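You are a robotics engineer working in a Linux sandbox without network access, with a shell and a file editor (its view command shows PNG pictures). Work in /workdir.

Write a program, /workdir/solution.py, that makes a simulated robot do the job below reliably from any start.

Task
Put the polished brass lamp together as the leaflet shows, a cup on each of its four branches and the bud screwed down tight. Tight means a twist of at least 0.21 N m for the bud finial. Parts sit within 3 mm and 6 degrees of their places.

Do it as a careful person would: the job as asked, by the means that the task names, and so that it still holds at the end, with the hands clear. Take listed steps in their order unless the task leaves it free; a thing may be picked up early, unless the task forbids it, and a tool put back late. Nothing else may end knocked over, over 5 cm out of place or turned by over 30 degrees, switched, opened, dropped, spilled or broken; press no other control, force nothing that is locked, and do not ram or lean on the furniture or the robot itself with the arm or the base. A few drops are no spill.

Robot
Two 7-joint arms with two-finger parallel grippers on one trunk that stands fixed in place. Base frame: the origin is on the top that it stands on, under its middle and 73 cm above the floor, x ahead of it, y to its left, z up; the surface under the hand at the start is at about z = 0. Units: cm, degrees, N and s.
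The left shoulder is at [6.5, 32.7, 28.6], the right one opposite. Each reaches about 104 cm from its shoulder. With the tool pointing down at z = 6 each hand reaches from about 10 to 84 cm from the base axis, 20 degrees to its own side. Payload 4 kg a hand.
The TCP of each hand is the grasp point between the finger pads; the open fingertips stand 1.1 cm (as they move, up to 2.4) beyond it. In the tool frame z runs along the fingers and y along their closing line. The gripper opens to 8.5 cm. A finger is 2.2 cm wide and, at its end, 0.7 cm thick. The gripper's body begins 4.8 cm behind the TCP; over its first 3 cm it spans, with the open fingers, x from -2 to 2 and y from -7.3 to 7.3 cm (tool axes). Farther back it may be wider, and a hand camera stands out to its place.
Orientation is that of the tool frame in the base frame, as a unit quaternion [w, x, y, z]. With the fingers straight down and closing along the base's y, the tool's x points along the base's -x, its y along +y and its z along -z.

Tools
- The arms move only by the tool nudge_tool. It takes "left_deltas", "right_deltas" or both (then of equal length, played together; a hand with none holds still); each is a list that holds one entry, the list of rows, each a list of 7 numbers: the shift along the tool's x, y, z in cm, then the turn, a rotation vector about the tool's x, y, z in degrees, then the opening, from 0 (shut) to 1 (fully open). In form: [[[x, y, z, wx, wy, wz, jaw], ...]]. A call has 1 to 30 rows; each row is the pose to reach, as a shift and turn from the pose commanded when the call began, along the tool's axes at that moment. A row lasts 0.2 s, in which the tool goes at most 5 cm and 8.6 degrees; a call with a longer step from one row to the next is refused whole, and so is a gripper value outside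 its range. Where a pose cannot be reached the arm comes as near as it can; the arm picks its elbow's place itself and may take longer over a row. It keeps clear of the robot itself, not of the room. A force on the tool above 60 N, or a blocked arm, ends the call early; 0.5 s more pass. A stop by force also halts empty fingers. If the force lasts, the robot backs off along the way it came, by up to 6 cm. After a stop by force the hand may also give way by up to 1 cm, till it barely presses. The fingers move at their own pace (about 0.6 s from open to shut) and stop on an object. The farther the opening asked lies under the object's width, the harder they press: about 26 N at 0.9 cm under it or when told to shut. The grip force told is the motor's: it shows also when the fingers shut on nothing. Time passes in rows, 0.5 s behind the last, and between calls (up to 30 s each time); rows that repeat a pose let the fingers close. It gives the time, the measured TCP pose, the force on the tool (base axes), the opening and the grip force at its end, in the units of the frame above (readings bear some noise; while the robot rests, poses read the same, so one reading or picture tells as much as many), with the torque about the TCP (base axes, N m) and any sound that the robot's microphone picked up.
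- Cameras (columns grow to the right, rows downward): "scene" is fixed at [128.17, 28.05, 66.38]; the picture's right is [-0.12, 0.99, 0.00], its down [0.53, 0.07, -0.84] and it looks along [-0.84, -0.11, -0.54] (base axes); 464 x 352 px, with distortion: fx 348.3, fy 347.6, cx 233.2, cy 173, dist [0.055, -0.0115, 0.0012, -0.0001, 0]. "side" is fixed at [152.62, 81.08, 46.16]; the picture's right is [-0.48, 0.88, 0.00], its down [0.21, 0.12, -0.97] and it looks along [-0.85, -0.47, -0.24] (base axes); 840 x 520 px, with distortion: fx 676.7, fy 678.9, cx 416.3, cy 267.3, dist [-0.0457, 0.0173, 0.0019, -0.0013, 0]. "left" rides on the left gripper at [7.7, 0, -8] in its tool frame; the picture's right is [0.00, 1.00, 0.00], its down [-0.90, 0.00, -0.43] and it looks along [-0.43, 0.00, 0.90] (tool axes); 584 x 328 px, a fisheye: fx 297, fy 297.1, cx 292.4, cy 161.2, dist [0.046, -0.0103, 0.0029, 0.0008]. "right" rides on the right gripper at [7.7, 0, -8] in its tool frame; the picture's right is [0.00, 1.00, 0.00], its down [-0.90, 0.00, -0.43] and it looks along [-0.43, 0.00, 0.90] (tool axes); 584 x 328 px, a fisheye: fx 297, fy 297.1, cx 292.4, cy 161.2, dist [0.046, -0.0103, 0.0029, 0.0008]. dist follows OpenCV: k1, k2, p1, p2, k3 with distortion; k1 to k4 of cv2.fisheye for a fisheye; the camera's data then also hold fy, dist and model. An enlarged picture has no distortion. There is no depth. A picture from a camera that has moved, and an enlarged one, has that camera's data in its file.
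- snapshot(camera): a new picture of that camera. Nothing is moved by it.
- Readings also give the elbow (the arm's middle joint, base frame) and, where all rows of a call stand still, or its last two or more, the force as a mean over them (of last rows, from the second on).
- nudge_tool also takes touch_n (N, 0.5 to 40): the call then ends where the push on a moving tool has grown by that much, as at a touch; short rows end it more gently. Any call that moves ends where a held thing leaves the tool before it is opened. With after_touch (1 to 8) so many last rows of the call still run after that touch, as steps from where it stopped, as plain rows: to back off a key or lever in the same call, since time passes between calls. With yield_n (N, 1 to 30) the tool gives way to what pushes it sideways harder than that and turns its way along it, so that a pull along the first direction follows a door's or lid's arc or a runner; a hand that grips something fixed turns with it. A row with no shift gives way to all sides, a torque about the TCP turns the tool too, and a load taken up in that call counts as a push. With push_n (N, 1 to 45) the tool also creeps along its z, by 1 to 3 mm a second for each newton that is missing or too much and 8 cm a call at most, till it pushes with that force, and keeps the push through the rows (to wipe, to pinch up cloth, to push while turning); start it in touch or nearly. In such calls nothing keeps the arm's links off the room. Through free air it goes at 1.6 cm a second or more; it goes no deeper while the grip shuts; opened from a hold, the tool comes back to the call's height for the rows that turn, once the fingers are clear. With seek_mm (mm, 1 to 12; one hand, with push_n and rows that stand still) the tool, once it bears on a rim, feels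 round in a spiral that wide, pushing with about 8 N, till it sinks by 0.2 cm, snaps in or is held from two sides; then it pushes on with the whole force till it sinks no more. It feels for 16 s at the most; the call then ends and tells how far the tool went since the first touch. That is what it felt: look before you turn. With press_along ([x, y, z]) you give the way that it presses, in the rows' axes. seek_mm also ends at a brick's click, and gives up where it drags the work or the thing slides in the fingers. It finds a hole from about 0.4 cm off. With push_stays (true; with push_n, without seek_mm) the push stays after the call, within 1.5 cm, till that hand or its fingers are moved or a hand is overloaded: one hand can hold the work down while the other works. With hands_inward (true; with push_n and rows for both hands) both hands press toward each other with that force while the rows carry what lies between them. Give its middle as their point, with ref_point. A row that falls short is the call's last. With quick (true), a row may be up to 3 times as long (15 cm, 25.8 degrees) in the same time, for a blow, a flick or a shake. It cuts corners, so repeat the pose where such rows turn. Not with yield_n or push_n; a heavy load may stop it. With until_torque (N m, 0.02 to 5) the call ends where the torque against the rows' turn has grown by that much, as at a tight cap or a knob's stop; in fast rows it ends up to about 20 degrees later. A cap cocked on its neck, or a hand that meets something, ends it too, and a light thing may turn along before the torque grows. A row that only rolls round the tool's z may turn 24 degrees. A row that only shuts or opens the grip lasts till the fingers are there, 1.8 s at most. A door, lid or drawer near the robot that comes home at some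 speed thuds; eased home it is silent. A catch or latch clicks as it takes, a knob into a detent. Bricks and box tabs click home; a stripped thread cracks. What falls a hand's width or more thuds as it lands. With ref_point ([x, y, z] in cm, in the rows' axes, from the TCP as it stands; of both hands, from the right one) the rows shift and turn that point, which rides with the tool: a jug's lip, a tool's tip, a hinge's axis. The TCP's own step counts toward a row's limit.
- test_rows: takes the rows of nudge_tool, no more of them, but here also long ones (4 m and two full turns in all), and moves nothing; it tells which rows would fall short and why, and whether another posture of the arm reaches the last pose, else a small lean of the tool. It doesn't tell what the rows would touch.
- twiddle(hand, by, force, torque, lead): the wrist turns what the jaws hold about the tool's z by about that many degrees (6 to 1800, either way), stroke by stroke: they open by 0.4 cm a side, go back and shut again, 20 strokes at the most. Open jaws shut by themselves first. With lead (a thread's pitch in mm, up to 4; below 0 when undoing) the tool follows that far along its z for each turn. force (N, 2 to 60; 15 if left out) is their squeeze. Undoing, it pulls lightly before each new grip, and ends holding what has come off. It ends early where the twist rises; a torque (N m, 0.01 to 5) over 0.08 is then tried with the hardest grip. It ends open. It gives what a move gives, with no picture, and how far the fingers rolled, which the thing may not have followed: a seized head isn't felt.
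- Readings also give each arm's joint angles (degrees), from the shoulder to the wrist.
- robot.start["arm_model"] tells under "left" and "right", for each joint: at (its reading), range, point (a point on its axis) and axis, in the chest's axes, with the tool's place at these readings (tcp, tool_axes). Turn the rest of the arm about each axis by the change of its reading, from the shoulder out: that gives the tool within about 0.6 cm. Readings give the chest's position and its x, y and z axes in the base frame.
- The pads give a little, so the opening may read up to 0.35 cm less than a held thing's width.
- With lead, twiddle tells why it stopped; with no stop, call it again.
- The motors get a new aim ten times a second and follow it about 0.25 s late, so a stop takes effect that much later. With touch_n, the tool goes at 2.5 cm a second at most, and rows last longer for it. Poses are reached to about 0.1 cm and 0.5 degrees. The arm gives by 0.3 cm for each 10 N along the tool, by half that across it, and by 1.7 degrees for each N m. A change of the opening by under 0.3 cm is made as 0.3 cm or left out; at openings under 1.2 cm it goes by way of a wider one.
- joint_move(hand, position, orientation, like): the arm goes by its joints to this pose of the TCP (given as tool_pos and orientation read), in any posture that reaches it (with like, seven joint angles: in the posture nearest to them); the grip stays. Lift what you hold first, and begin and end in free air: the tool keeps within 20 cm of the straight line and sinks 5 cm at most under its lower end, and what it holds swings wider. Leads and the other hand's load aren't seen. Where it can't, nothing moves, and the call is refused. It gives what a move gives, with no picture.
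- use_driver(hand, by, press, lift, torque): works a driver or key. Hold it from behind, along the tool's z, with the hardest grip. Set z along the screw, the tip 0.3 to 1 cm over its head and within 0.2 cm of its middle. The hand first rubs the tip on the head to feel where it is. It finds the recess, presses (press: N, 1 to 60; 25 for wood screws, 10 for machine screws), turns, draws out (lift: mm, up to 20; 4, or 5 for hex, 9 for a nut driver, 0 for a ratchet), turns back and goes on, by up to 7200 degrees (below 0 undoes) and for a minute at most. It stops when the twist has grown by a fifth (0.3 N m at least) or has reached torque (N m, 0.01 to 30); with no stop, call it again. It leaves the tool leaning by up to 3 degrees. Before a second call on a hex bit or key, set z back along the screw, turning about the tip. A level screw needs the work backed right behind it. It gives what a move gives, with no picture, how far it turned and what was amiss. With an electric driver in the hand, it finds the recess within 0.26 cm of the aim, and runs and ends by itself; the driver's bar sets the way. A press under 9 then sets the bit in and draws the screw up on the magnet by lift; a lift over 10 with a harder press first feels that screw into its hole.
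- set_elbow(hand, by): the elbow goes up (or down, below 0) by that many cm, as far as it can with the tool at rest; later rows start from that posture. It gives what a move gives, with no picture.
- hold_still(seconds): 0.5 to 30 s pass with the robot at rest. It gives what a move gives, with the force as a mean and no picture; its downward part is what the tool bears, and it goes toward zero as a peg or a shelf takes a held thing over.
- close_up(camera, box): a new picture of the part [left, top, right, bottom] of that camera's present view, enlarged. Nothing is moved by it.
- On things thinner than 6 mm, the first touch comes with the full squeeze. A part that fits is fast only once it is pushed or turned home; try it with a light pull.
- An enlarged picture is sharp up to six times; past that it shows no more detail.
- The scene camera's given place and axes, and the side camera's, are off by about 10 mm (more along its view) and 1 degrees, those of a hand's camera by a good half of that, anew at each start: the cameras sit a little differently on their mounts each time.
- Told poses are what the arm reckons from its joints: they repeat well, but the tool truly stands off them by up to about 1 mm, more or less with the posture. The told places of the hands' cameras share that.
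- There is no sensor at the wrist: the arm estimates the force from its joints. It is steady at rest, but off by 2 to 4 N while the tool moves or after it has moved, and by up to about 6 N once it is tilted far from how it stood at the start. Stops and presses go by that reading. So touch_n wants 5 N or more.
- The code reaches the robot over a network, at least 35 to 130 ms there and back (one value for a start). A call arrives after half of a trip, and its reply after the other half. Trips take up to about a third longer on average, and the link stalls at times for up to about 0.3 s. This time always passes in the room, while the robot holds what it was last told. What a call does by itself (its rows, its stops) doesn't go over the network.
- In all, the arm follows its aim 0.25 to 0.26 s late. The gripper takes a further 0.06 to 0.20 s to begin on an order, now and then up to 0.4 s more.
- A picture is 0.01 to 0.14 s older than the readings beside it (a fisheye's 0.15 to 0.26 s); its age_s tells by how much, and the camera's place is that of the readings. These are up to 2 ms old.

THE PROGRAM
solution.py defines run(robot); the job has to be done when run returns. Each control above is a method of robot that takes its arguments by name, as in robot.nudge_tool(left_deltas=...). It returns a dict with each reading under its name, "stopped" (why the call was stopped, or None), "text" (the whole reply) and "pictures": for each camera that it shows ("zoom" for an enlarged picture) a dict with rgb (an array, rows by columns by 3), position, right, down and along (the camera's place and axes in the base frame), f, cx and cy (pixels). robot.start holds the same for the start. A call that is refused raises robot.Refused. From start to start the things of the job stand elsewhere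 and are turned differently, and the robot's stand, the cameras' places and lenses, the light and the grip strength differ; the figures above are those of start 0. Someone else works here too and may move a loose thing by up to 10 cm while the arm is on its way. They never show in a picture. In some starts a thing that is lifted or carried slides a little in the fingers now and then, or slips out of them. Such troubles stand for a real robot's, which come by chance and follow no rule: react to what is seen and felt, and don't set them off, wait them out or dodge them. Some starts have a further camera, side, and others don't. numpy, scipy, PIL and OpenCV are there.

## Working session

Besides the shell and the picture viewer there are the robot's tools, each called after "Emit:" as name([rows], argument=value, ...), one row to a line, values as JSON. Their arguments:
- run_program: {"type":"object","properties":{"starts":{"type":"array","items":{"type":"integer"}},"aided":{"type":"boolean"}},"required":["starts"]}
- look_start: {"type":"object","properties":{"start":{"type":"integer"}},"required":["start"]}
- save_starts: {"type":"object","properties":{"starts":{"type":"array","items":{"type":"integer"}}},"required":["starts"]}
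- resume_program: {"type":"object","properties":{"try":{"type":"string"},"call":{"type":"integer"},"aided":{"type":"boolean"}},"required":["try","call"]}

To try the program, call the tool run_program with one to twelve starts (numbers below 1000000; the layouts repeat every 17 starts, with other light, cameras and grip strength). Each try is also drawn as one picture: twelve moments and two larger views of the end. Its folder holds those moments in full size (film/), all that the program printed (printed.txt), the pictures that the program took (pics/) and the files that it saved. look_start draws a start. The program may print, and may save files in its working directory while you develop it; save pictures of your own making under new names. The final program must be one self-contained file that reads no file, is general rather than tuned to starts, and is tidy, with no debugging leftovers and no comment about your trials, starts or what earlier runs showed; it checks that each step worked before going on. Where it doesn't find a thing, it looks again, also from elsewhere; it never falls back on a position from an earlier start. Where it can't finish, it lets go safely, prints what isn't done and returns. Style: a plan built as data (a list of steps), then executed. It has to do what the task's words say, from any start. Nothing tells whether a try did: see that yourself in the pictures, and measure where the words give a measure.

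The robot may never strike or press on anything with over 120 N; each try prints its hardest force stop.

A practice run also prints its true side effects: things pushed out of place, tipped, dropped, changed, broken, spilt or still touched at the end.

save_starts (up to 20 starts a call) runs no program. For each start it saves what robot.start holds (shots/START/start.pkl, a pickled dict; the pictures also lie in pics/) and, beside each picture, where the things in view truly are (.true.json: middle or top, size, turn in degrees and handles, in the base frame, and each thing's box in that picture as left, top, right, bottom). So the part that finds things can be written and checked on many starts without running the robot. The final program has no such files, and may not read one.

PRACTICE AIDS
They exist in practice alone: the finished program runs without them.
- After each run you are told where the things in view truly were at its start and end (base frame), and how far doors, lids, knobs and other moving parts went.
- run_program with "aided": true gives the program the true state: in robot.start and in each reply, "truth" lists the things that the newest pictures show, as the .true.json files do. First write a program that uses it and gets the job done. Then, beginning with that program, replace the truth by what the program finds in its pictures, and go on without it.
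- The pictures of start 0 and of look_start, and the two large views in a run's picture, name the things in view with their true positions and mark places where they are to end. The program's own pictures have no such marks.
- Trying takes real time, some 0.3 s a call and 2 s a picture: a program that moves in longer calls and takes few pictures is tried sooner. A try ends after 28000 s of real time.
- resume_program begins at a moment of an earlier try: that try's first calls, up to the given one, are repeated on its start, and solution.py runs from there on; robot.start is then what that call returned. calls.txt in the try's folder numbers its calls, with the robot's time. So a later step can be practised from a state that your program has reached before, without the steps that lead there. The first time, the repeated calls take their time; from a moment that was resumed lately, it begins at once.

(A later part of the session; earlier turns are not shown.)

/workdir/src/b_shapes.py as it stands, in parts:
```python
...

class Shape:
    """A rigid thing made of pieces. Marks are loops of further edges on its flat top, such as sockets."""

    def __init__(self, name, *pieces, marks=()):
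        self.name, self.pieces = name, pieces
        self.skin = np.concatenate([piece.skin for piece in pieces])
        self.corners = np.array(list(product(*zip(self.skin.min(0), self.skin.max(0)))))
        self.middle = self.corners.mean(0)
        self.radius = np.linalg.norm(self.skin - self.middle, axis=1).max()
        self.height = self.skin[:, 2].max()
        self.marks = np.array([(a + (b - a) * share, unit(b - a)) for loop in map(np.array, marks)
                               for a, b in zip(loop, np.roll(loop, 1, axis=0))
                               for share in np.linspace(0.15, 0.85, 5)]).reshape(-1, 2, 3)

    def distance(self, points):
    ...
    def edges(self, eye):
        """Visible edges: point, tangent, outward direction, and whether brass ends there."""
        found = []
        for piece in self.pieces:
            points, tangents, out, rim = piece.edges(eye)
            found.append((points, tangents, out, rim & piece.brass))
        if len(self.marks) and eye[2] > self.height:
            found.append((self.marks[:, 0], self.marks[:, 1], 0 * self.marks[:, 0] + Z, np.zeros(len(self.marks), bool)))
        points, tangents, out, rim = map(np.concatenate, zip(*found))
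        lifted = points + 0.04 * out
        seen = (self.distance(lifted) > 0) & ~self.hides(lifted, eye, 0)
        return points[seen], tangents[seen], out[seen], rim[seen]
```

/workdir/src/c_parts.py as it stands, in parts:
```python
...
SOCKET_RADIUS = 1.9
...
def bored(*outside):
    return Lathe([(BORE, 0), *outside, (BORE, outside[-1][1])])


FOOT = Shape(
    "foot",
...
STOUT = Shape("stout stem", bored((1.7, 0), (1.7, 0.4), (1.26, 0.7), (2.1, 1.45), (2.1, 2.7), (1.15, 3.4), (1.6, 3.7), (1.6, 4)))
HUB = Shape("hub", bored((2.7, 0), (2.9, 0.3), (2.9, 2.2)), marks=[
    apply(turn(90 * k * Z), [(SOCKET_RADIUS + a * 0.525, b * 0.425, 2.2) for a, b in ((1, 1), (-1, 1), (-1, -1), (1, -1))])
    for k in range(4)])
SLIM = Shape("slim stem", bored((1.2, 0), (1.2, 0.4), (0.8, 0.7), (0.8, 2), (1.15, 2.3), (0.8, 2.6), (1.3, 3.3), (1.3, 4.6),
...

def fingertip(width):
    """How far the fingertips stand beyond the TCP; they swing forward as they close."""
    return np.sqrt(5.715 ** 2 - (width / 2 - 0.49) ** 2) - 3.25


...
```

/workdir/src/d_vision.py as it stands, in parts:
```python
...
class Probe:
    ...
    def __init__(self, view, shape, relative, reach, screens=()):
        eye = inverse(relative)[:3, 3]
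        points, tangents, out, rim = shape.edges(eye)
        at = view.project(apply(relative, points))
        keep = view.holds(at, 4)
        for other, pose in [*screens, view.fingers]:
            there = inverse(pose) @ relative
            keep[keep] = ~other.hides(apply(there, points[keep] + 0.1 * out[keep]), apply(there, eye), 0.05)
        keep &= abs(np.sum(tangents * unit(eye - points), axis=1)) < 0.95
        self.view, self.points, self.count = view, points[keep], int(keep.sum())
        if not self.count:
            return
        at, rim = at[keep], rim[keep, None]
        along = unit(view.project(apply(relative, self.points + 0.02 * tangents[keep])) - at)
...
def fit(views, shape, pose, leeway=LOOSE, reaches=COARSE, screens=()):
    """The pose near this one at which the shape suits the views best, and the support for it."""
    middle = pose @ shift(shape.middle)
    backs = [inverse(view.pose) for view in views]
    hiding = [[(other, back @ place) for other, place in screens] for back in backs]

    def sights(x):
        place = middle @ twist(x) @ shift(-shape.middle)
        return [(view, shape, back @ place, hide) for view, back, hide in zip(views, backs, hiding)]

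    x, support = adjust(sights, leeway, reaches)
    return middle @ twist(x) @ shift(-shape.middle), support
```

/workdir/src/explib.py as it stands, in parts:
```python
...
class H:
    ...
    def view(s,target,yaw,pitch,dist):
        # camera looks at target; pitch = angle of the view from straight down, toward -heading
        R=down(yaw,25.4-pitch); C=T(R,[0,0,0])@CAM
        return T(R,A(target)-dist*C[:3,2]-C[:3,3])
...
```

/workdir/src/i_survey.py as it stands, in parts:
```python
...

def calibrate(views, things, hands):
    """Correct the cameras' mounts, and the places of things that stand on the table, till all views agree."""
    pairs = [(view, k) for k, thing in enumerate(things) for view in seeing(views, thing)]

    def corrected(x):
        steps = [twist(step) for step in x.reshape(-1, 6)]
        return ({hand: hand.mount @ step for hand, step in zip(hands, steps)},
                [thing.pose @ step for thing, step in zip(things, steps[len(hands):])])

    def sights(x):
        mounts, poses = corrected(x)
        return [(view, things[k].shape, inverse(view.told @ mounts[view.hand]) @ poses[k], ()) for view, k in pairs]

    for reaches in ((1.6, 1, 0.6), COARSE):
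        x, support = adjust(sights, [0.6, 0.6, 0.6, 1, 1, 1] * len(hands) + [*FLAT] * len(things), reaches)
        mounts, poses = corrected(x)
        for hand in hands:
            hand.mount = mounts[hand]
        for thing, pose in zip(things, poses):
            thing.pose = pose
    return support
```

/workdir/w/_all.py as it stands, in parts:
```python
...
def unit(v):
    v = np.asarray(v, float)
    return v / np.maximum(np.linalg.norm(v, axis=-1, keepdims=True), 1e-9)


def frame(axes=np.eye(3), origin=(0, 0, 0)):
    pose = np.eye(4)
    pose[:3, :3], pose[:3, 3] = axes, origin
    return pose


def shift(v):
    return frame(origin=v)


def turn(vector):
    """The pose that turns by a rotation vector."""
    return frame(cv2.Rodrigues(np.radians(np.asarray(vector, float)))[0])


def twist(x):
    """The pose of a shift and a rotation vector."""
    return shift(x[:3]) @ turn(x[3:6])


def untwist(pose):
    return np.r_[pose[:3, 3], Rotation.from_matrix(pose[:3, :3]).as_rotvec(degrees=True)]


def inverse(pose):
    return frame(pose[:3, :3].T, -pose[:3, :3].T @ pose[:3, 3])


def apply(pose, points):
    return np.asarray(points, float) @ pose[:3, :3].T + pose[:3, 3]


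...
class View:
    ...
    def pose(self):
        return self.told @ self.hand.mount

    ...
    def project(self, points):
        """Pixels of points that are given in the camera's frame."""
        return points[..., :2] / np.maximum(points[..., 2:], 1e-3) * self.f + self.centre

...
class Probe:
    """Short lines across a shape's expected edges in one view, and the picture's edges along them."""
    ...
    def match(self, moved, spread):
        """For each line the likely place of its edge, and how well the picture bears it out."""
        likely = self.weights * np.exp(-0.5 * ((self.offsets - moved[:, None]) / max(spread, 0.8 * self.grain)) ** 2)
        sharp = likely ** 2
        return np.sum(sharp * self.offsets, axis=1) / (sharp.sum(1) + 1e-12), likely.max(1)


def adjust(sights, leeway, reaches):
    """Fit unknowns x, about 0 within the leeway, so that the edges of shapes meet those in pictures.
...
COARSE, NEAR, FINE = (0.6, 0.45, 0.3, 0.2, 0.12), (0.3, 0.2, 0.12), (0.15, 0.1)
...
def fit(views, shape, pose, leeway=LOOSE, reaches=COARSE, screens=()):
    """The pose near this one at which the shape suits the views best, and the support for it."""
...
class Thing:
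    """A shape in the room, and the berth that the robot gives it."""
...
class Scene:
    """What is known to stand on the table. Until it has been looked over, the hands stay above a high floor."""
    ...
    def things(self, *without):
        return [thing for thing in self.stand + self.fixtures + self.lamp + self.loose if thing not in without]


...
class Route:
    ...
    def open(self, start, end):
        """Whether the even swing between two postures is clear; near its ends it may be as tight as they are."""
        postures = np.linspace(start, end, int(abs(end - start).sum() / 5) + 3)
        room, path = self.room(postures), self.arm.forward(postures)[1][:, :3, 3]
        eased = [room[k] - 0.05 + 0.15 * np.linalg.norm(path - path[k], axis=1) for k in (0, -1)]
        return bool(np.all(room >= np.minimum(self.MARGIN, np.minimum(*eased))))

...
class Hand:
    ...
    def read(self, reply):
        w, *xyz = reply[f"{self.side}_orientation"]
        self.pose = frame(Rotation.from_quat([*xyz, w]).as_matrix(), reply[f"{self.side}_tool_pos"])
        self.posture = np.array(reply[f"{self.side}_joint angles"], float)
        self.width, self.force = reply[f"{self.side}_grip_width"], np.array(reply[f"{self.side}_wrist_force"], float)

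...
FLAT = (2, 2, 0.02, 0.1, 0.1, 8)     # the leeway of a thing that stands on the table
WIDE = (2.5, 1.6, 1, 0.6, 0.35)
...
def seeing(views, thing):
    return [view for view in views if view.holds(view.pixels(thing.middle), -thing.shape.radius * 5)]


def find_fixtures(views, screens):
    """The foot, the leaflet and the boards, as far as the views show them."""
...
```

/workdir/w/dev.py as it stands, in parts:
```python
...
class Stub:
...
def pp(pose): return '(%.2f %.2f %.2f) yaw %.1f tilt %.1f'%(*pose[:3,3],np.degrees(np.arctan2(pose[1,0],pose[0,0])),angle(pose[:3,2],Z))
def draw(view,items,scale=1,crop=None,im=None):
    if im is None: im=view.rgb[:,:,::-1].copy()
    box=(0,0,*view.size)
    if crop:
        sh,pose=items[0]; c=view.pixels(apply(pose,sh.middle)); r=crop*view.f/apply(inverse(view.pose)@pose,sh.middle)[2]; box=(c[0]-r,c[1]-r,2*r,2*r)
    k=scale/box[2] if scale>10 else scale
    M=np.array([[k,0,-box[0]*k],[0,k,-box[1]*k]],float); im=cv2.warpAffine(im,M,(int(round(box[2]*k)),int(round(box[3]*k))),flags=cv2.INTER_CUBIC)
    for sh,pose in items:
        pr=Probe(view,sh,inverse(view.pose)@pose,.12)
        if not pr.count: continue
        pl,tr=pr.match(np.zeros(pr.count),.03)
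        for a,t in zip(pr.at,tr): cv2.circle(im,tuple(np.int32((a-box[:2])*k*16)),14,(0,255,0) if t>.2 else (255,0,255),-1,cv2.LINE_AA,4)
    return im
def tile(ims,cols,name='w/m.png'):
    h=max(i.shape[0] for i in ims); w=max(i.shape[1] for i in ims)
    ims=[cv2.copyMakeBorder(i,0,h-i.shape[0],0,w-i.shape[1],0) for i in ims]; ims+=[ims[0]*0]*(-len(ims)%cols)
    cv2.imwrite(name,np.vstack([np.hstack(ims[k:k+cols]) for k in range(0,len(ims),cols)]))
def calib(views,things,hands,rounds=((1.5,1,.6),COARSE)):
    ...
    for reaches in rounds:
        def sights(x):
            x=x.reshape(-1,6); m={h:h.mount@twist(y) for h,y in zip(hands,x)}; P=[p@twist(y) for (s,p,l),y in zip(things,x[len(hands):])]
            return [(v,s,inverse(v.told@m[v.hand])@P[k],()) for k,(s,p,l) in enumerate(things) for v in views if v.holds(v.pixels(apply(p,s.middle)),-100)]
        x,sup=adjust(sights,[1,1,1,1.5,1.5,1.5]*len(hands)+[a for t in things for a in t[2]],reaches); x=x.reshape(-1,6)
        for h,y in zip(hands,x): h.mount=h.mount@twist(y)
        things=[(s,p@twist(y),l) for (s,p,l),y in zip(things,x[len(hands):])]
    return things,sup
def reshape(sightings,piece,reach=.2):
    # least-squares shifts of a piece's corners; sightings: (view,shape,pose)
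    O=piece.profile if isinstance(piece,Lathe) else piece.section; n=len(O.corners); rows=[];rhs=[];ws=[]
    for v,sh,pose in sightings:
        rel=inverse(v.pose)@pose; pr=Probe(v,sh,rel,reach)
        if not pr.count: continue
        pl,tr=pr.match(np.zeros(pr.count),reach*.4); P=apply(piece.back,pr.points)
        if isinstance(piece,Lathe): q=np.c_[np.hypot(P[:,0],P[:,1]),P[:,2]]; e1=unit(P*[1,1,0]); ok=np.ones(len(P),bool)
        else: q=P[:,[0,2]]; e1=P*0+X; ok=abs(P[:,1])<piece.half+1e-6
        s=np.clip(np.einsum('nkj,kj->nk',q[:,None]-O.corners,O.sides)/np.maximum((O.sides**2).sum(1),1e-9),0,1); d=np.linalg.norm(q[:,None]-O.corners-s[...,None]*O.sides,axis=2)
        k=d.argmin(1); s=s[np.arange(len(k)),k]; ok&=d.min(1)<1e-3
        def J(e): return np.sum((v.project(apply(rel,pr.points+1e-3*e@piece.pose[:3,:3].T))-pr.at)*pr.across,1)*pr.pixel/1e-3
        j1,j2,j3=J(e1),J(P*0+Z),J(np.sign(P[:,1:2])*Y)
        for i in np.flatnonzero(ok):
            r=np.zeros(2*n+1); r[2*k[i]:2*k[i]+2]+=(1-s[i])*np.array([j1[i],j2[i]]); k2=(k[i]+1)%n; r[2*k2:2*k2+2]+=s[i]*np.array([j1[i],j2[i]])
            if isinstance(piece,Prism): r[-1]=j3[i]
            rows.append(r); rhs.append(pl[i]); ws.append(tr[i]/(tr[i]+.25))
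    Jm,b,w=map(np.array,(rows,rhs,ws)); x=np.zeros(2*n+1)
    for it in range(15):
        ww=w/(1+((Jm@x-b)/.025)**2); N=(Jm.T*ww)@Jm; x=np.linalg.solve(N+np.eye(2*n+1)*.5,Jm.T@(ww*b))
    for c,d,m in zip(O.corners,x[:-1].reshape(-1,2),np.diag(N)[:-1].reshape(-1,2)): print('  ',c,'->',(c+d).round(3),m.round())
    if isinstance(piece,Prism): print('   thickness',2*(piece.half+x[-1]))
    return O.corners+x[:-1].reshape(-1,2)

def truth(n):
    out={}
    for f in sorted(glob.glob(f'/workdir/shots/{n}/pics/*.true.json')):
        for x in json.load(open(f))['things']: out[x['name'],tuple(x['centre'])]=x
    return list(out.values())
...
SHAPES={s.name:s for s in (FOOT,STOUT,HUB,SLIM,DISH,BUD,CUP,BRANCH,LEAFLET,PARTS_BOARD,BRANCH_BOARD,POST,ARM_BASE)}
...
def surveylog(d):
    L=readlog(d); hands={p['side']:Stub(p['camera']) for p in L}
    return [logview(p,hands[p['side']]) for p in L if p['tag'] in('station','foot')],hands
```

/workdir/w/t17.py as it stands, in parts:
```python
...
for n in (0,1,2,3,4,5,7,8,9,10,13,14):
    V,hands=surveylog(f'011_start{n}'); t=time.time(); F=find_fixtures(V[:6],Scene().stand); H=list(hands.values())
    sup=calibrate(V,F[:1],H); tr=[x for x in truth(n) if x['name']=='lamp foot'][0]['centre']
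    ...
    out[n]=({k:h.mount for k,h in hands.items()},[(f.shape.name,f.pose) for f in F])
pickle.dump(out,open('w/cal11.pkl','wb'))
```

View /workdir/w/m.png

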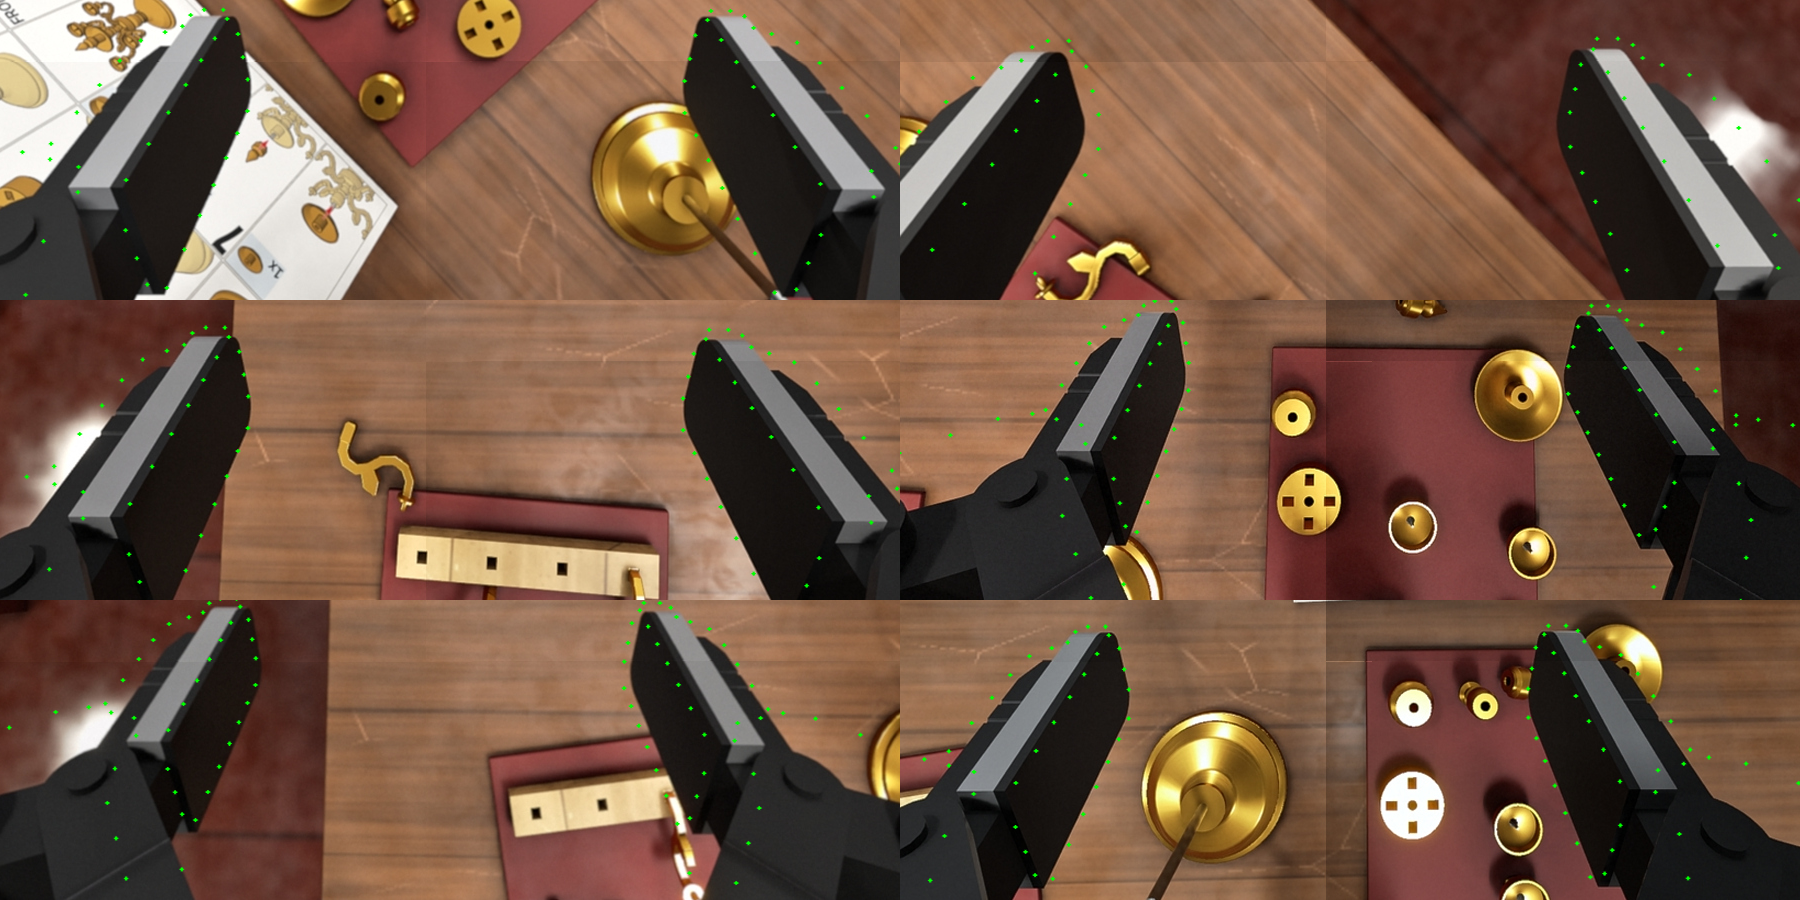

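```bash
cd /workdir; cat > w/t18.py <<'EOF'
exec(open('/workdir/w/dev.py').read())
V,hands=surveylog('011_start0'); a=V[0].rgb[480:,100:400,::-1]
V,hands=surveylog('011_start10'); b=V[3].rgb[480:,60:360,::-1]
tile([cv2.resize(((i/255.)**.6*255).astype(np.uint8),None,fx=2.4,fy=2.4,interpolation=cv2.INTER_CUBIC) for i in (a,b)],2)
print([v.p['w'] for v in V])
EOF
python w/t18.py
```

```text
[8.52, 8.52, 8.52, 8.52, 8.52, 8.52, 8.52, 8.52, 8.52, 8.52, 8.52, 8.52, 8.52, 8.52]
```

View /workdir/w/m.png

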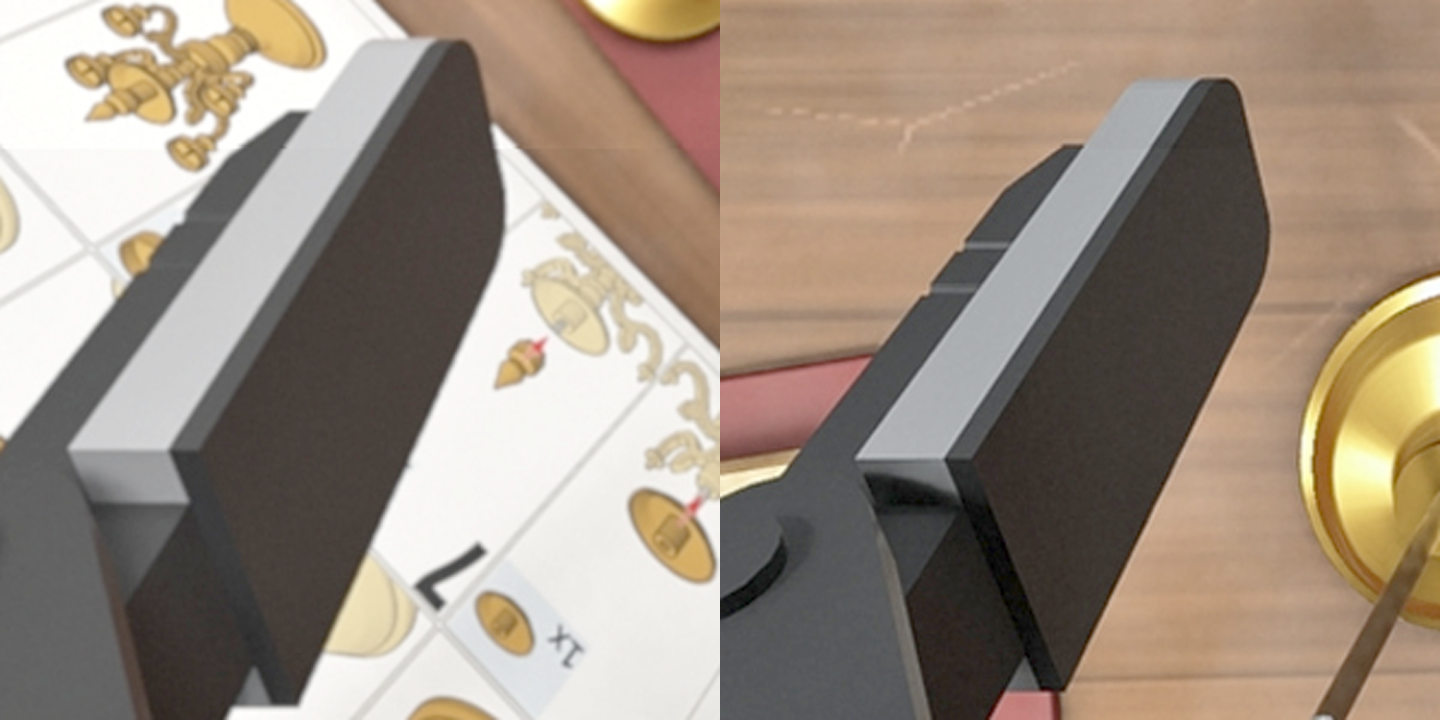

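```bash
cd /workdir; cat > w/t18.py <<'EOF'
exec(open('/workdir/w/dev.py').read())
C=pickle.load(open('w/cal11.pkl','rb'))
class Lines:
    def __init__(s,segs,n=8):
        s.segs=np.array(segs,float); a,b=s.segs[:,0,None],s.segs[:,1,None]; sh=np.linspace(.15,.85,n)[:,None]
        s.points=(a+(b-a)*sh).reshape(-1,3); s.tang=np.repeat(unit(b-a)[:,0],n,0); s.middle=s.points.mean(0)
    def edges(s,eye): return s.points,s.tang,0*s.points+3*X,np.zeros(len(s.points),bool)
def pads(y0,y1,zb,zt):
    return Lines([seg for s in(1,-1) for seg in ([(1.1,s*y0,zb),(1.1,s*y0,zb+3.3)],[(1.1,s*y1,zb),(1.1,s*y1,zb+3.3)],[(1.1,s*y0,zb),(1.1,s*y1,zb)],[(1.0,s*y0,zt),(1.0,s*y1,zt)])])
cams=[]
for n in C:
    V,hands=surveylog(f'011_start{n}')
    for s,h in hands.items(): h.mount=C[n][0][s]; cams.append((n,s,h,[v for v in V[:6] if v.hand is h]))
g=np.array([4.41,5.0,-2.7,.85])
for it in range(4):
    P=pads(*g); X_=[];R=[]
    for n,s,h,vs in cams:
        base=inverse(h.camera@h.mount)
        x,sup=adjust(lambda x:[(v,P,base@twist(x),()) for v in vs],[.3,.3,.3,.3,.3,.3],(.4,.3,.2,.12))
        X_.append([*x,sup]); r=[]
        for v in vs:
            pr=Probe(v,P,base@twist(x),.15); pl,tr=pr.match(np.zeros(pr.count),.07)
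            if pr.count!=64: continue
            J=np.column_stack([np.sum((v.project(apply(base@twist(x),pads(*(g+1e-3*e)).points))-pr.at)*pr.across,1)*pr.pixel/1e-3 for e in np.eye(4)])
            R.append((J*tr[:,None],pl*tr))
    X_=np.array(X_); d=np.linalg.lstsq(np.vstack([a for a,b in R]),np.concatenate([b for a,b in R]),rcond=None)[0]
    print(g,'mean',X_.mean(0),'sd',X_.std(0),len(R)); g=g+d*1.5
print(X_.round(2))
EOF
python w/t18.py
```

```text
Traceback (most recent call last):
  File "/workdir/w/t18.py", line 26, in <module>
    X_=np.array(X_); d=np.linalg.lstsq(np.vstack([a for a,b in R]),np.concatenate([b for a,b in R]),rcond=None)[0]
                                       ~~~~~~~~~^^^^^^^^^^^^^^^^^^
ValueError: need at least one array to concatenate
```

```bash
cd /workdir; python - <<'EOF'
import re
p='src/d_vision.py'; s=open(p).read()
s=s.replace("for other, pose in [*screens, view.fingers]:","for other, pose in screens:")
s=s.replace("hiding = [[(other, back @ place) for other, place in screens] for back in backs]",
"hiding = [[view.fingers, *((other, back @ place) for other, place in screens)] for view, back in zip(views, backs)]")
open(p,'w').write(s)
p='w/dev.py'; s=open(p).read()
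s=s.replace("pr=Probe(view,sh,inverse(view.pose)@pose,.12)","pr=Probe(view,sh,inverse(view.pose)@pose,.12,[view.fingers])").replace("pr=Probe(v,sh,rel,reach)","pr=Probe(v,sh,rel,reach,[v.fingers])")
open(p,'w').write(s)
EOF
sed -i 's/0\*s.points+3\*X/0*s.points+X/' w/t18.py; python w/t18.py
```

```text
[ 4.41  5.   -2.7   0.85] mean [-0.008 -0.031  0.079  0.     0.132  0.008  0.426] sd [0.062 0.093 0.055 0.062 0.048 0.053 0.021] 69
[ 4.444  4.945 -2.708  0.87 ] mean [ 0.008 -0.026  0.061 -0.005 -0.042  0.003  0.591] sd [0.057 0.088 0.063 0.067 0.077 0.051 0.056] 69
[ 4.43   4.958 -2.711  0.862] mean [ 0.009 -0.026  0.065 -0.005 -0.024  0.001  0.599] sd [0.057 0.088 0.062 0.066 0.081 0.053 0.052] 69
[ 4.433  4.952 -2.715  0.857] mean [ 0.011 -0.026  0.067 -0.005 -0.023  0.001  0.605] sd [0.057 0.088 0.062 0.066 0.08  0.052 0.053] 69
[[ 0.    0.03  0.15  0.1   0.06 -0.1   0.59]
 [ 0.03 -0.26  0.   -0.04  0.07 -0.04  0.6 ]
 [ 0.02  0.07  0.1  -0.02 -0.06  0.02  0.6 ]
 [ 0.03 -0.16 -0.   -0.09  0.02  0.07  0.64]
 [-0.03  0.01  0.1  -0.01 -0.   -0.03  0.62]
 [-0.08 -0.04  0.08 -0.08  0.04  0.05  0.63]
 [ 0.07  0.11  0.13  0.06 -0.09  0.    0.61]
 [ 0.07  0.03  0.04  0.05  0.03 -0.03  0.63]
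 [ 0.05  0.02  0.1   0.18 -0.02 -0.1   0.61]
 [-0.04 -0.11 -0.06 -0.04  0.09  0.01  0.59]
 [-0.01  0.03  0.07 -0.02 -0.02  0.05  0.63]
 [-0.06 -0.1   0.04 -0.01 -0.04 -0.09  0.63]
 [ 0.1  -0.04  0.18  0.   -0.05  0.01  0.62]
 [ 0.04 -0.05 -0.08 -0.07 -0.29 -0.02  0.36]
 [ 0.03 -0.13  0.05 -0.07 -0.06  0.03  0.63]
 [-0.01 -0.03  0.11  0.04 -0.06 -0.05  0.63]
 [-0.02 -0.07  0.13 -0.07 -0.    0.02  0.63]
 [ 0.07 -0.05  0.07 -0.01  0.11  0.04  0.62]
 [ 0.    0.15  0.03  0.13  0.02 -0.01  0.59]
 [ 0.07  0.    0.06 -0.01 -0.04 -0.01  0.63]
 [-0.08  0.03  0.11 -0.05 -0.03  0.12  0.59]
 [ 0.02  0.04  0.03 -0.02  0.01  0.02  0.62]
 [-0.12 -0.11  0.05 -0.02 -0.11  0.04  0.6 ]
 [ 0.11  0.01  0.15 -0.04 -0.12  0.04  0.61]]
```

```bash
cd /workdir; python - <<'EOF'
p='src/b_shapes.py'; s=open(p).read()
s=s.replace('''class Shape:
    """A rigid thing made of pieces. Marks are loops of further edges on its flat top, such as sockets."""

    def __init__(self, name, *pieces, marks=()):
        self.name, self.pieces = name, pieces
''','''class Marks:
    """Straight edges that can be seen from one side only."""

    def __init__(self, segments, side, count=5):
        starts, ends = np.array(segments, float).transpose(1, 0, 2)[:, :, None]
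        self.points = (starts + (ends - starts) * np.linspace(0.15, 0.85, count)[:, None]).reshape(-1, 3)
        self.tangents, self.side, self.brass = np.repeat(unit(ends - starts)[:, 0], count, axis=0), side, False

    def edges(self, eye):
        seen = (eye - self.points) @ self.side > 0
        return self.points[seen], self.tangents[seen], np.tile(self.side, (seen.sum(), 1)), ~seen[seen]


class Shape:
    """A rigid thing made of pieces, with marks on it such as the rims of sockets."""

    def __init__(self, name, *pieces, marks=()):
        self.name, self.pieces, self.marks = name, pieces, marks
''')
s=s.replace('''        self.marks = np.array([(a + (b - a) * share, unit(b - a)) for loop in map(np.array, marks)
                               for a, b in zip(loop, np.roll(loop, 1, axis=0))
                               for share in np.linspace(0.15, 0.85, 5)]).reshape(-1, 2, 3)
''','')
s=s.replace('''        for piece in self.pieces:
            points, tangents, out, rim = piece.edges(eye)
            found.append((points, tangents, out, rim & piece.brass))
        if len(self.marks) and eye[2] > self.height:
            found.append((self.marks[:, 0], self.marks[:, 1], 0 * self.marks[:, 0] + Z, np.zeros(len(self.marks), bool)))
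''','''        for piece in [*self.pieces, *self.marks]:
            points, tangents, out, rim = piece.edges(eye)
            found.append((points, tangents, out, rim & piece.brass))
''')
open(p,'w').write(s)
p='src/c_parts.py'; s=open(p).read()
s=s.replace('''HUB = Shape("hub", bored((2.7, 0), (2.9, 0.3), (2.9, 2.2)), marks=[
    apply(turn(90 * k * Z), [(SOCKET_RADIUS + a * 0.525, b * 0.425, 2.2) for a, b in ((1, 1), (-1, 1), (-1, -1), (1, -1))])
    for k in range(4)])''','''HUB = Shape("hub", bored((2.7, 0), (2.9, 0.3), (2.9, 2.2)),
            marks=[socket(turn(90 * k * Z) @ shift((SOCKET_RADIUS, 0, 2.2))) for k in range(4)])''')
s=s.replace('''FOOT = Shape(''','''def socket(pose):
    corners = apply(pose, [(0.525, 0.425, 0), (-0.525, 0.425, 0), (-0.525, -0.425, 0), (0.525, -0.425, 0)])
    return Marks(list(zip(corners, np.roll(corners, 1, axis=0))), Z)


FOOT = Shape(''')
s=s.replace('''

def fingertip(width):''','''
# The pale sides of the open fingers' pads, in the tool's frame.
PADS = Marks([np.multiply(segment, (1, side, 1)) for side in (1, -1) for segment in (
    [(1.1, 4.43, -2.65), (1.1, 4.43, 0.65)], [(1.1, 4.95, -2.65), (1.1, 4.95, 0.65)],
    [(1.1, 4.43, -2.65), (1.1, 4.95, -2.65)], [(1, 4.43, 0.92), (1, 4.95, 0.92)])], X, 8)


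def fingertip(width):''')
open(p,'w').write(s)
p='src/i_survey.py'; s=open(p).read()
s=s.replace('''    def sights(x):
        mounts, poses = corrected(x)
        return [(view, things[k].shape, inverse(view.told @ mounts[view.hand]) @ poses[k], ()) for view, k in pairs]

    for reaches in ((1.6, 1, 0.6), COARSE):
''','''    def sights(x):
        mounts, poses = corrected(x)
        return ([(view, things[k].shape, inverse(view.told @ mounts[view.hand]) @ poses[k], [view.fingers])
                 for view, k in pairs]
                + [(view, PADS, inverse(view.hand.camera @ mounts[view.hand]), []) for view in showing_pads])

    for reaches, showing_pads in (((1.6, 1, 0.6), []), (COARSE, []), ((0.4, *NEAR), views)):
''')
open(p,'w').write(s)
EOF
cat > w/t17.py <<'EOF'
exec(open('/workdir/w/dev.py').read())
out={}
for n in (0,1,2,3,4,5,7,8,9,10,13,14):
    V,hands=surveylog(f'011_start{n}'); t=time.time(); F=find_fixtures(V[:6],Scene().stand); H=list(hands.values())
    sup=calibrate(V,F[:1],H); tr=[x for x in truth(n) if x['name']=='lamp foot'][0]['centre']
    pad=[round(float(adjust(lambda x:[(v,PADS,inverse(h.camera@h.mount)@twist(x),()) for v in V[:6] if v.hand is h],[1e-3]*6,(.12,))[1]),2) for h in H]
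    print(n,'%.2f'%sup,(F[0].pose[:2,3]-tr[:2]).round(2),[untwist(h.mount).round(2) for h in H],pad,np.array([float(fit([v],FOOT,F[0].pose,(1e-3,)*6,(.12,))[1]) for v in V[6:]]).round(2),round(time.time()-t,1))
    for f in F[1:]: f.pose=fit(seeing(V[:6],f),f.shape,f.pose,FLAT,WIDE[1:])[0]
    out[n]=({k:h.mount for k,h in hands.items()},[(f.shape.name,f.pose) for f in F])
pickle.dump(out,open('w/cal11.pkl','wb'))
EOF
python w/t17.py | sed 's/array//g;s/  */ /g'
```

```text
0 0.46 [-0.14 -0.02] [([-0.23, 0.34, 1.09, 0.08, -0.46, 0.07]), ([0.37, 0.01, 2.04, 0.56, 0.25, 0.24])] [0.5, 0.18] [0.37 0.48 0.37 0.48 0.48 0.52 0.47 0.48] 3.5
1 0.47 [-0.03 -0.02] [([-0.39, -0.14, -0.16, 0.16, 1.01, -0.06]), ([ 0.51, 0.28, 1.14, 0.45, -0.02, -0.3 ])] [0.58, 0.58] [0.32 0.41 0.53 0.52 0.36 0.51 0.44 0.51] 3.7
2 0.54 [-0.04 0.03] [([-0.1 , -0.09, 0.9 , 0.53, -0.4 , -0.38]), ([ 0.51, -0.49, 1.14, -0.26, -0.15, 0.01])] [0.6, 0.61] [0.48 0.55 0.54 0.55 0.54 0.55 0.51 0.56] 3.3
3 0.48 [ 0. -0.08] [([-0.26, 0.25, -0.97, -0.03, 0.21, -0.19]), ([ 0.39, 0.45, 1.41, -0.29, -0.4 , 0.11])] [0.57, 0.59] [0.49 0.39 0.52 0.46 0.34 0.56 0.34 0.54] 3.2
4 0.41 [0.04 0.01] [([-0.03, -0.27, -0.91, -0.36, -0.68, -0.24]), ([ 0.05, -0.42, -0.03, -0.11, 0.12, -0.19])] [0.56, 0.57] [0.38 0.42 0.32 0.41 0.36 0.49 0.22 0.38] 3.4
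5 0.53 [0.05 0.03] [([-0.32, 0.01, 1.08, 0.67, -0.16, -0.29]), ([-0.76, -0.03, -0.34, -0.02, 0.45, -0.67])] [0.61, 0.61] [0.49 0.51 0.56 0.51 0.55 0.55 0.51 0.53] 3.4
7 0.45 [-0.03 -0.11] [([-0.19, -0.18, -0.64, 0.31, 0.04, -0.32]), ([-0.21, 0.17, 0.97, 0.72, -0.38, 0.39])] [0.61, 0.34] [0.46 0.36 0.27 0.39 0.41 0.48 0.47 0.54] 3.3
8 0.47 [0.04 0.02] [([-0.43, -0.23, -0.08, 0.05, -0.61, 0.5 ]), ([ 0.34, -0.58, 0.22, 0.32, 0.36, 0.06])] [0.63, 0.59] [0.53 0.54 0.5 0.45 0.3 0.33 0.42 0.25] 3.1
9 0.48 [-0.1 0.01] [([-0.21, 0.05, 0. , 0.16, 0.49, -0.4 ]), ([ 0.09, 0.6 , -1.43, -0.04, -0.38, -0.35])] [0.62, 0.6] [0.29 0.45 0.52 0.39 0.45 0.49 0.51 0.5 ] 3.4
10 0.48 [0.01 0.04] [([-0.09, -0.02, -0.7 , -0.55, 0.56, -0.59]), ([ 0.37, -0.13, 0.28, 0.32, 0.13, 0.08])] [0.6, 0.6] [0.42 0.56 0.55 0.44 0.31 0.48 0.35 0.48] 3.3
13 0.48 [0.01 0.06] [([ 0.34, -0.21, -0.03, 0.54, 0.05, 0.03]), ([-0.11, -0.21, 0.71, 0.63, 0.21, -0.29])] [0.56, 0.59] [0.55 0.4 0.51 0.48 0.45 0.25 0.56 0.45] 2.9
14 0.51 [0.03 0.11] [([ 0.3 , -0.18, -0.34, -0.51, -1.09, -0.32]), ([-0.97, -0.04, -0.18, 0.31, -0.45, -0.83])] [0.58, 0.6] [0.45 0.53] 2.8
```

```bash
cd /workdir; python - <<'EOF'
p='src/i_survey.py'; s=open(p).read()
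i=s.index('def calibrate')
s=s[:i]+'''def calibrate(views, foot, hands):
    """Correct the cameras' mounts and the foot's place till all views agree, and show the pads where they are."""
    def refine(reaches, showing_pads):
        def corrected(x):
            return {hand: hand.mount @ twist(step) for hand, step in zip(hands, x.reshape(3, 6))}, foot.pose @ twist(x[12:])

        def sights(x):
            mounts, pose = corrected(x)
            return ([(view, FOOT, inverse(view.told @ mounts[view.hand]) @ pose, [view.fingers]) for view in showing_foot]
                    + [(view, PADS, inverse(view.hand.camera @ mounts[view.hand]), []) for view in showing_pads])

        x, support = adjust(sights, [0.6, 0.6, 0.6, 1, 1, 1] * 2 + [*FLAT], reaches)
        mounts, foot.pose = corrected(x)
        for hand in hands:
            hand.mount = mounts[hand]
        return support

    showing_foot = seeing(views, foot)
    refine((1.6, 1, 0.6, 0.45, 0.3), [])
    for hand in hands:
        own, tool = [view for view in views if view.hand is hand], inverse(hand.camera @ hand.mount)
        fits = [(start, *adjust(lambda x: [(view, PADS, shift(start + x) @ tool, []) for view in own], [0.4] * 3, NEAR))
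                for start in 0.25 * np.array([0 * X, X, -X, Y, -Y])]
        start, x, _ = max(fits, key=lambda entry: entry[2])
        hand.mount = hand.mount @ shift(-start - x)
    return refine((0.45, 0.3, *NEAR), views * 5)
'''
open(p,'w').write(s)
EOF
sed -i 's/calibrate(V,F\[:1\],H)/calibrate(V,F[0],H)/' w/t17.py; python w/t17.py | sed 's/array//g;s/  */ /g'
```

```text
0 0.46 [-0.13 -0.01] [([-0.23, 0.35, 1.06, 0.1 , -0.45, 0.11]), ([ 0.67, 0.01, 2.06, 0.54, -0.17, 0.35])] [0.57, 0.57] [0.3 0.36 0.46 0.34 0.48 0.5 0.47 0.49] 3.7
1 0.50 [-0.02 -0.02] [([-0.39, -0.13, -0.16, 0.16, 1.01, -0.09]), ([ 0.53, 0.28, 1.15, 0.45, -0.04, -0.29])] [0.6, 0.64] [0.3 0.36 0.53 0.52 0.37 0.52 0.44 0.51] 3.5
2 0.56 [-0.04 0.03] [([-0.1 , -0.1 , 0.89, 0.52, -0.39, -0.38]), ([ 0.5 , -0.5 , 1.13, -0.27, -0.14, -0.04])] [0.61, 0.63] [0.47 0.55 0.54 0.56 0.54 0.55 0.5 0.56] 3.4
3 0.51 [ 0. -0.08] [([-0.26, 0.26, -0.98, -0.03, 0.21, -0.21]), ([ 0.39, 0.45, 1.42, -0.29, -0.41, 0.13])] [0.61, 0.62] [0.49 0.36 0.52 0.45 0.32 0.56 0.33 0.54] 3.4
4 0.46 [ 0.04 -0. ] [([-0.02, -0.26, -0.92, -0.33, -0.69, -0.17]), ([ 0.05, -0.43, -0.02, -0.11, 0.14, -0.17])] [0.59, 0.59] [0.36 0.35 0.29 0.4 0.37 0.48 0.27 0.4 ] 3.5
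5 0.55 [0.05 0.03] [([-0.33, 0.01, 1.08, 0.67, -0.16, -0.32]), ([-0.75, -0.04, -0.35, -0.03, 0.43, -0.62])] [0.62, 0.63] [0.5 0.52 0.57 0.5 0.54 0.55 0.5 0.53] 3.7
7 0.49 [-0.03 -0.12] [([-0.19, -0.18, -0.65, 0.32, 0.05, -0.32]), ([-0.01, 0.01, 0.75, 0.4 , -0.64, 0.45])] [0.62, 0.62] [0.49 0.43 0.32 0.36 0.38 0.46 0.45 0.51] 3.6
8 0.50 [0.04 0.02] [([-0.42, -0.23, -0.07, 0.05, -0.61, 0.52]), ([ 0.34, -0.58, 0.21, 0.33, 0.36, 0.09])] [0.63, 0.62] [0.52 0.55 0.5 0.44 0.3 0.33 0.41 0.26] 3.5
9 0.51 [-0.1 0.01] [([-0.21, 0.05, -0. , 0.16, 0.48, -0.4 ]), ([ 0.09, 0.6 , -1.44, -0.05, -0.38, -0.33])] [0.63, 0.6] [0.28 0.47 0.51 0.38 0.45 0.49 0.51 0.5 ] 3.9
10 0.52 [0.01 0.04] [([-0.09, -0.02, -0.71, -0.54, 0.56, -0.57]), ([ 0.37, -0.12, 0.29, 0.33, 0.12, 0.09])] [0.6, 0.63] [0.4 0.56 0.55 0.42 0.31 0.48 0.35 0.49] 3.6
13 0.52 [0.01 0.07] [([ 0.33, -0.22, -0.04, 0.5 , 0.06, -0.05]), ([-0.12, -0.21, 0.72, 0.64, 0.21, -0.31])] [0.59, 0.62] [0.55 0.39 0.51 0.45 0.46 0.22 0.54 0.49] 3.4
14 0.54 [0.02 0.11] [([ 0.31, -0.18, -0.34, -0.51, -1.1 , -0.31]), ([-0.97, -0.03, -0.17, 0.34, -0.45, -0.84])] [0.58, 0.62] [0.47 0.54] 3.0
```

```bash
cd /workdir; cat >> w/dev.py <<'EOF'
def calibrated(n):
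    C=pickle.load(open('w/cal11.pkl','rb'))[n]; V,hands=surveylog(f'011_start{n}')
    for s,h in hands.items(): h.mount=C[0][s]; h.side=s
    return V,hands,[Thing(SHAPES[k],p) for k,p in C[1]]
EOF
cat > w/t19.py <<'EOF'
exec(open('/workdir/w/dev.py').read())
V,hands,F=calibrated(int(sys.argv[1]))
tile([draw(v,[(f.shape,f.pose) for f in F+Scene().stand],scale=.62) for v in V[:6]],3)
for f in F: print(f.shape.name,pp(f.pose))
EOF
python w/t19.py 5
```

```text
foot (20.95 -5.57 0.02) yaw 0.0 tilt 0.0
leaflet (51.99 -36.91 0.01) yaw 0.1 tilt 0.0
parts board (30.53 -34.86 0.00) yaw 89.9 tilt 0.0
branch board (22.80 23.67 0.01) yaw 177.0 tilt 0.0
```

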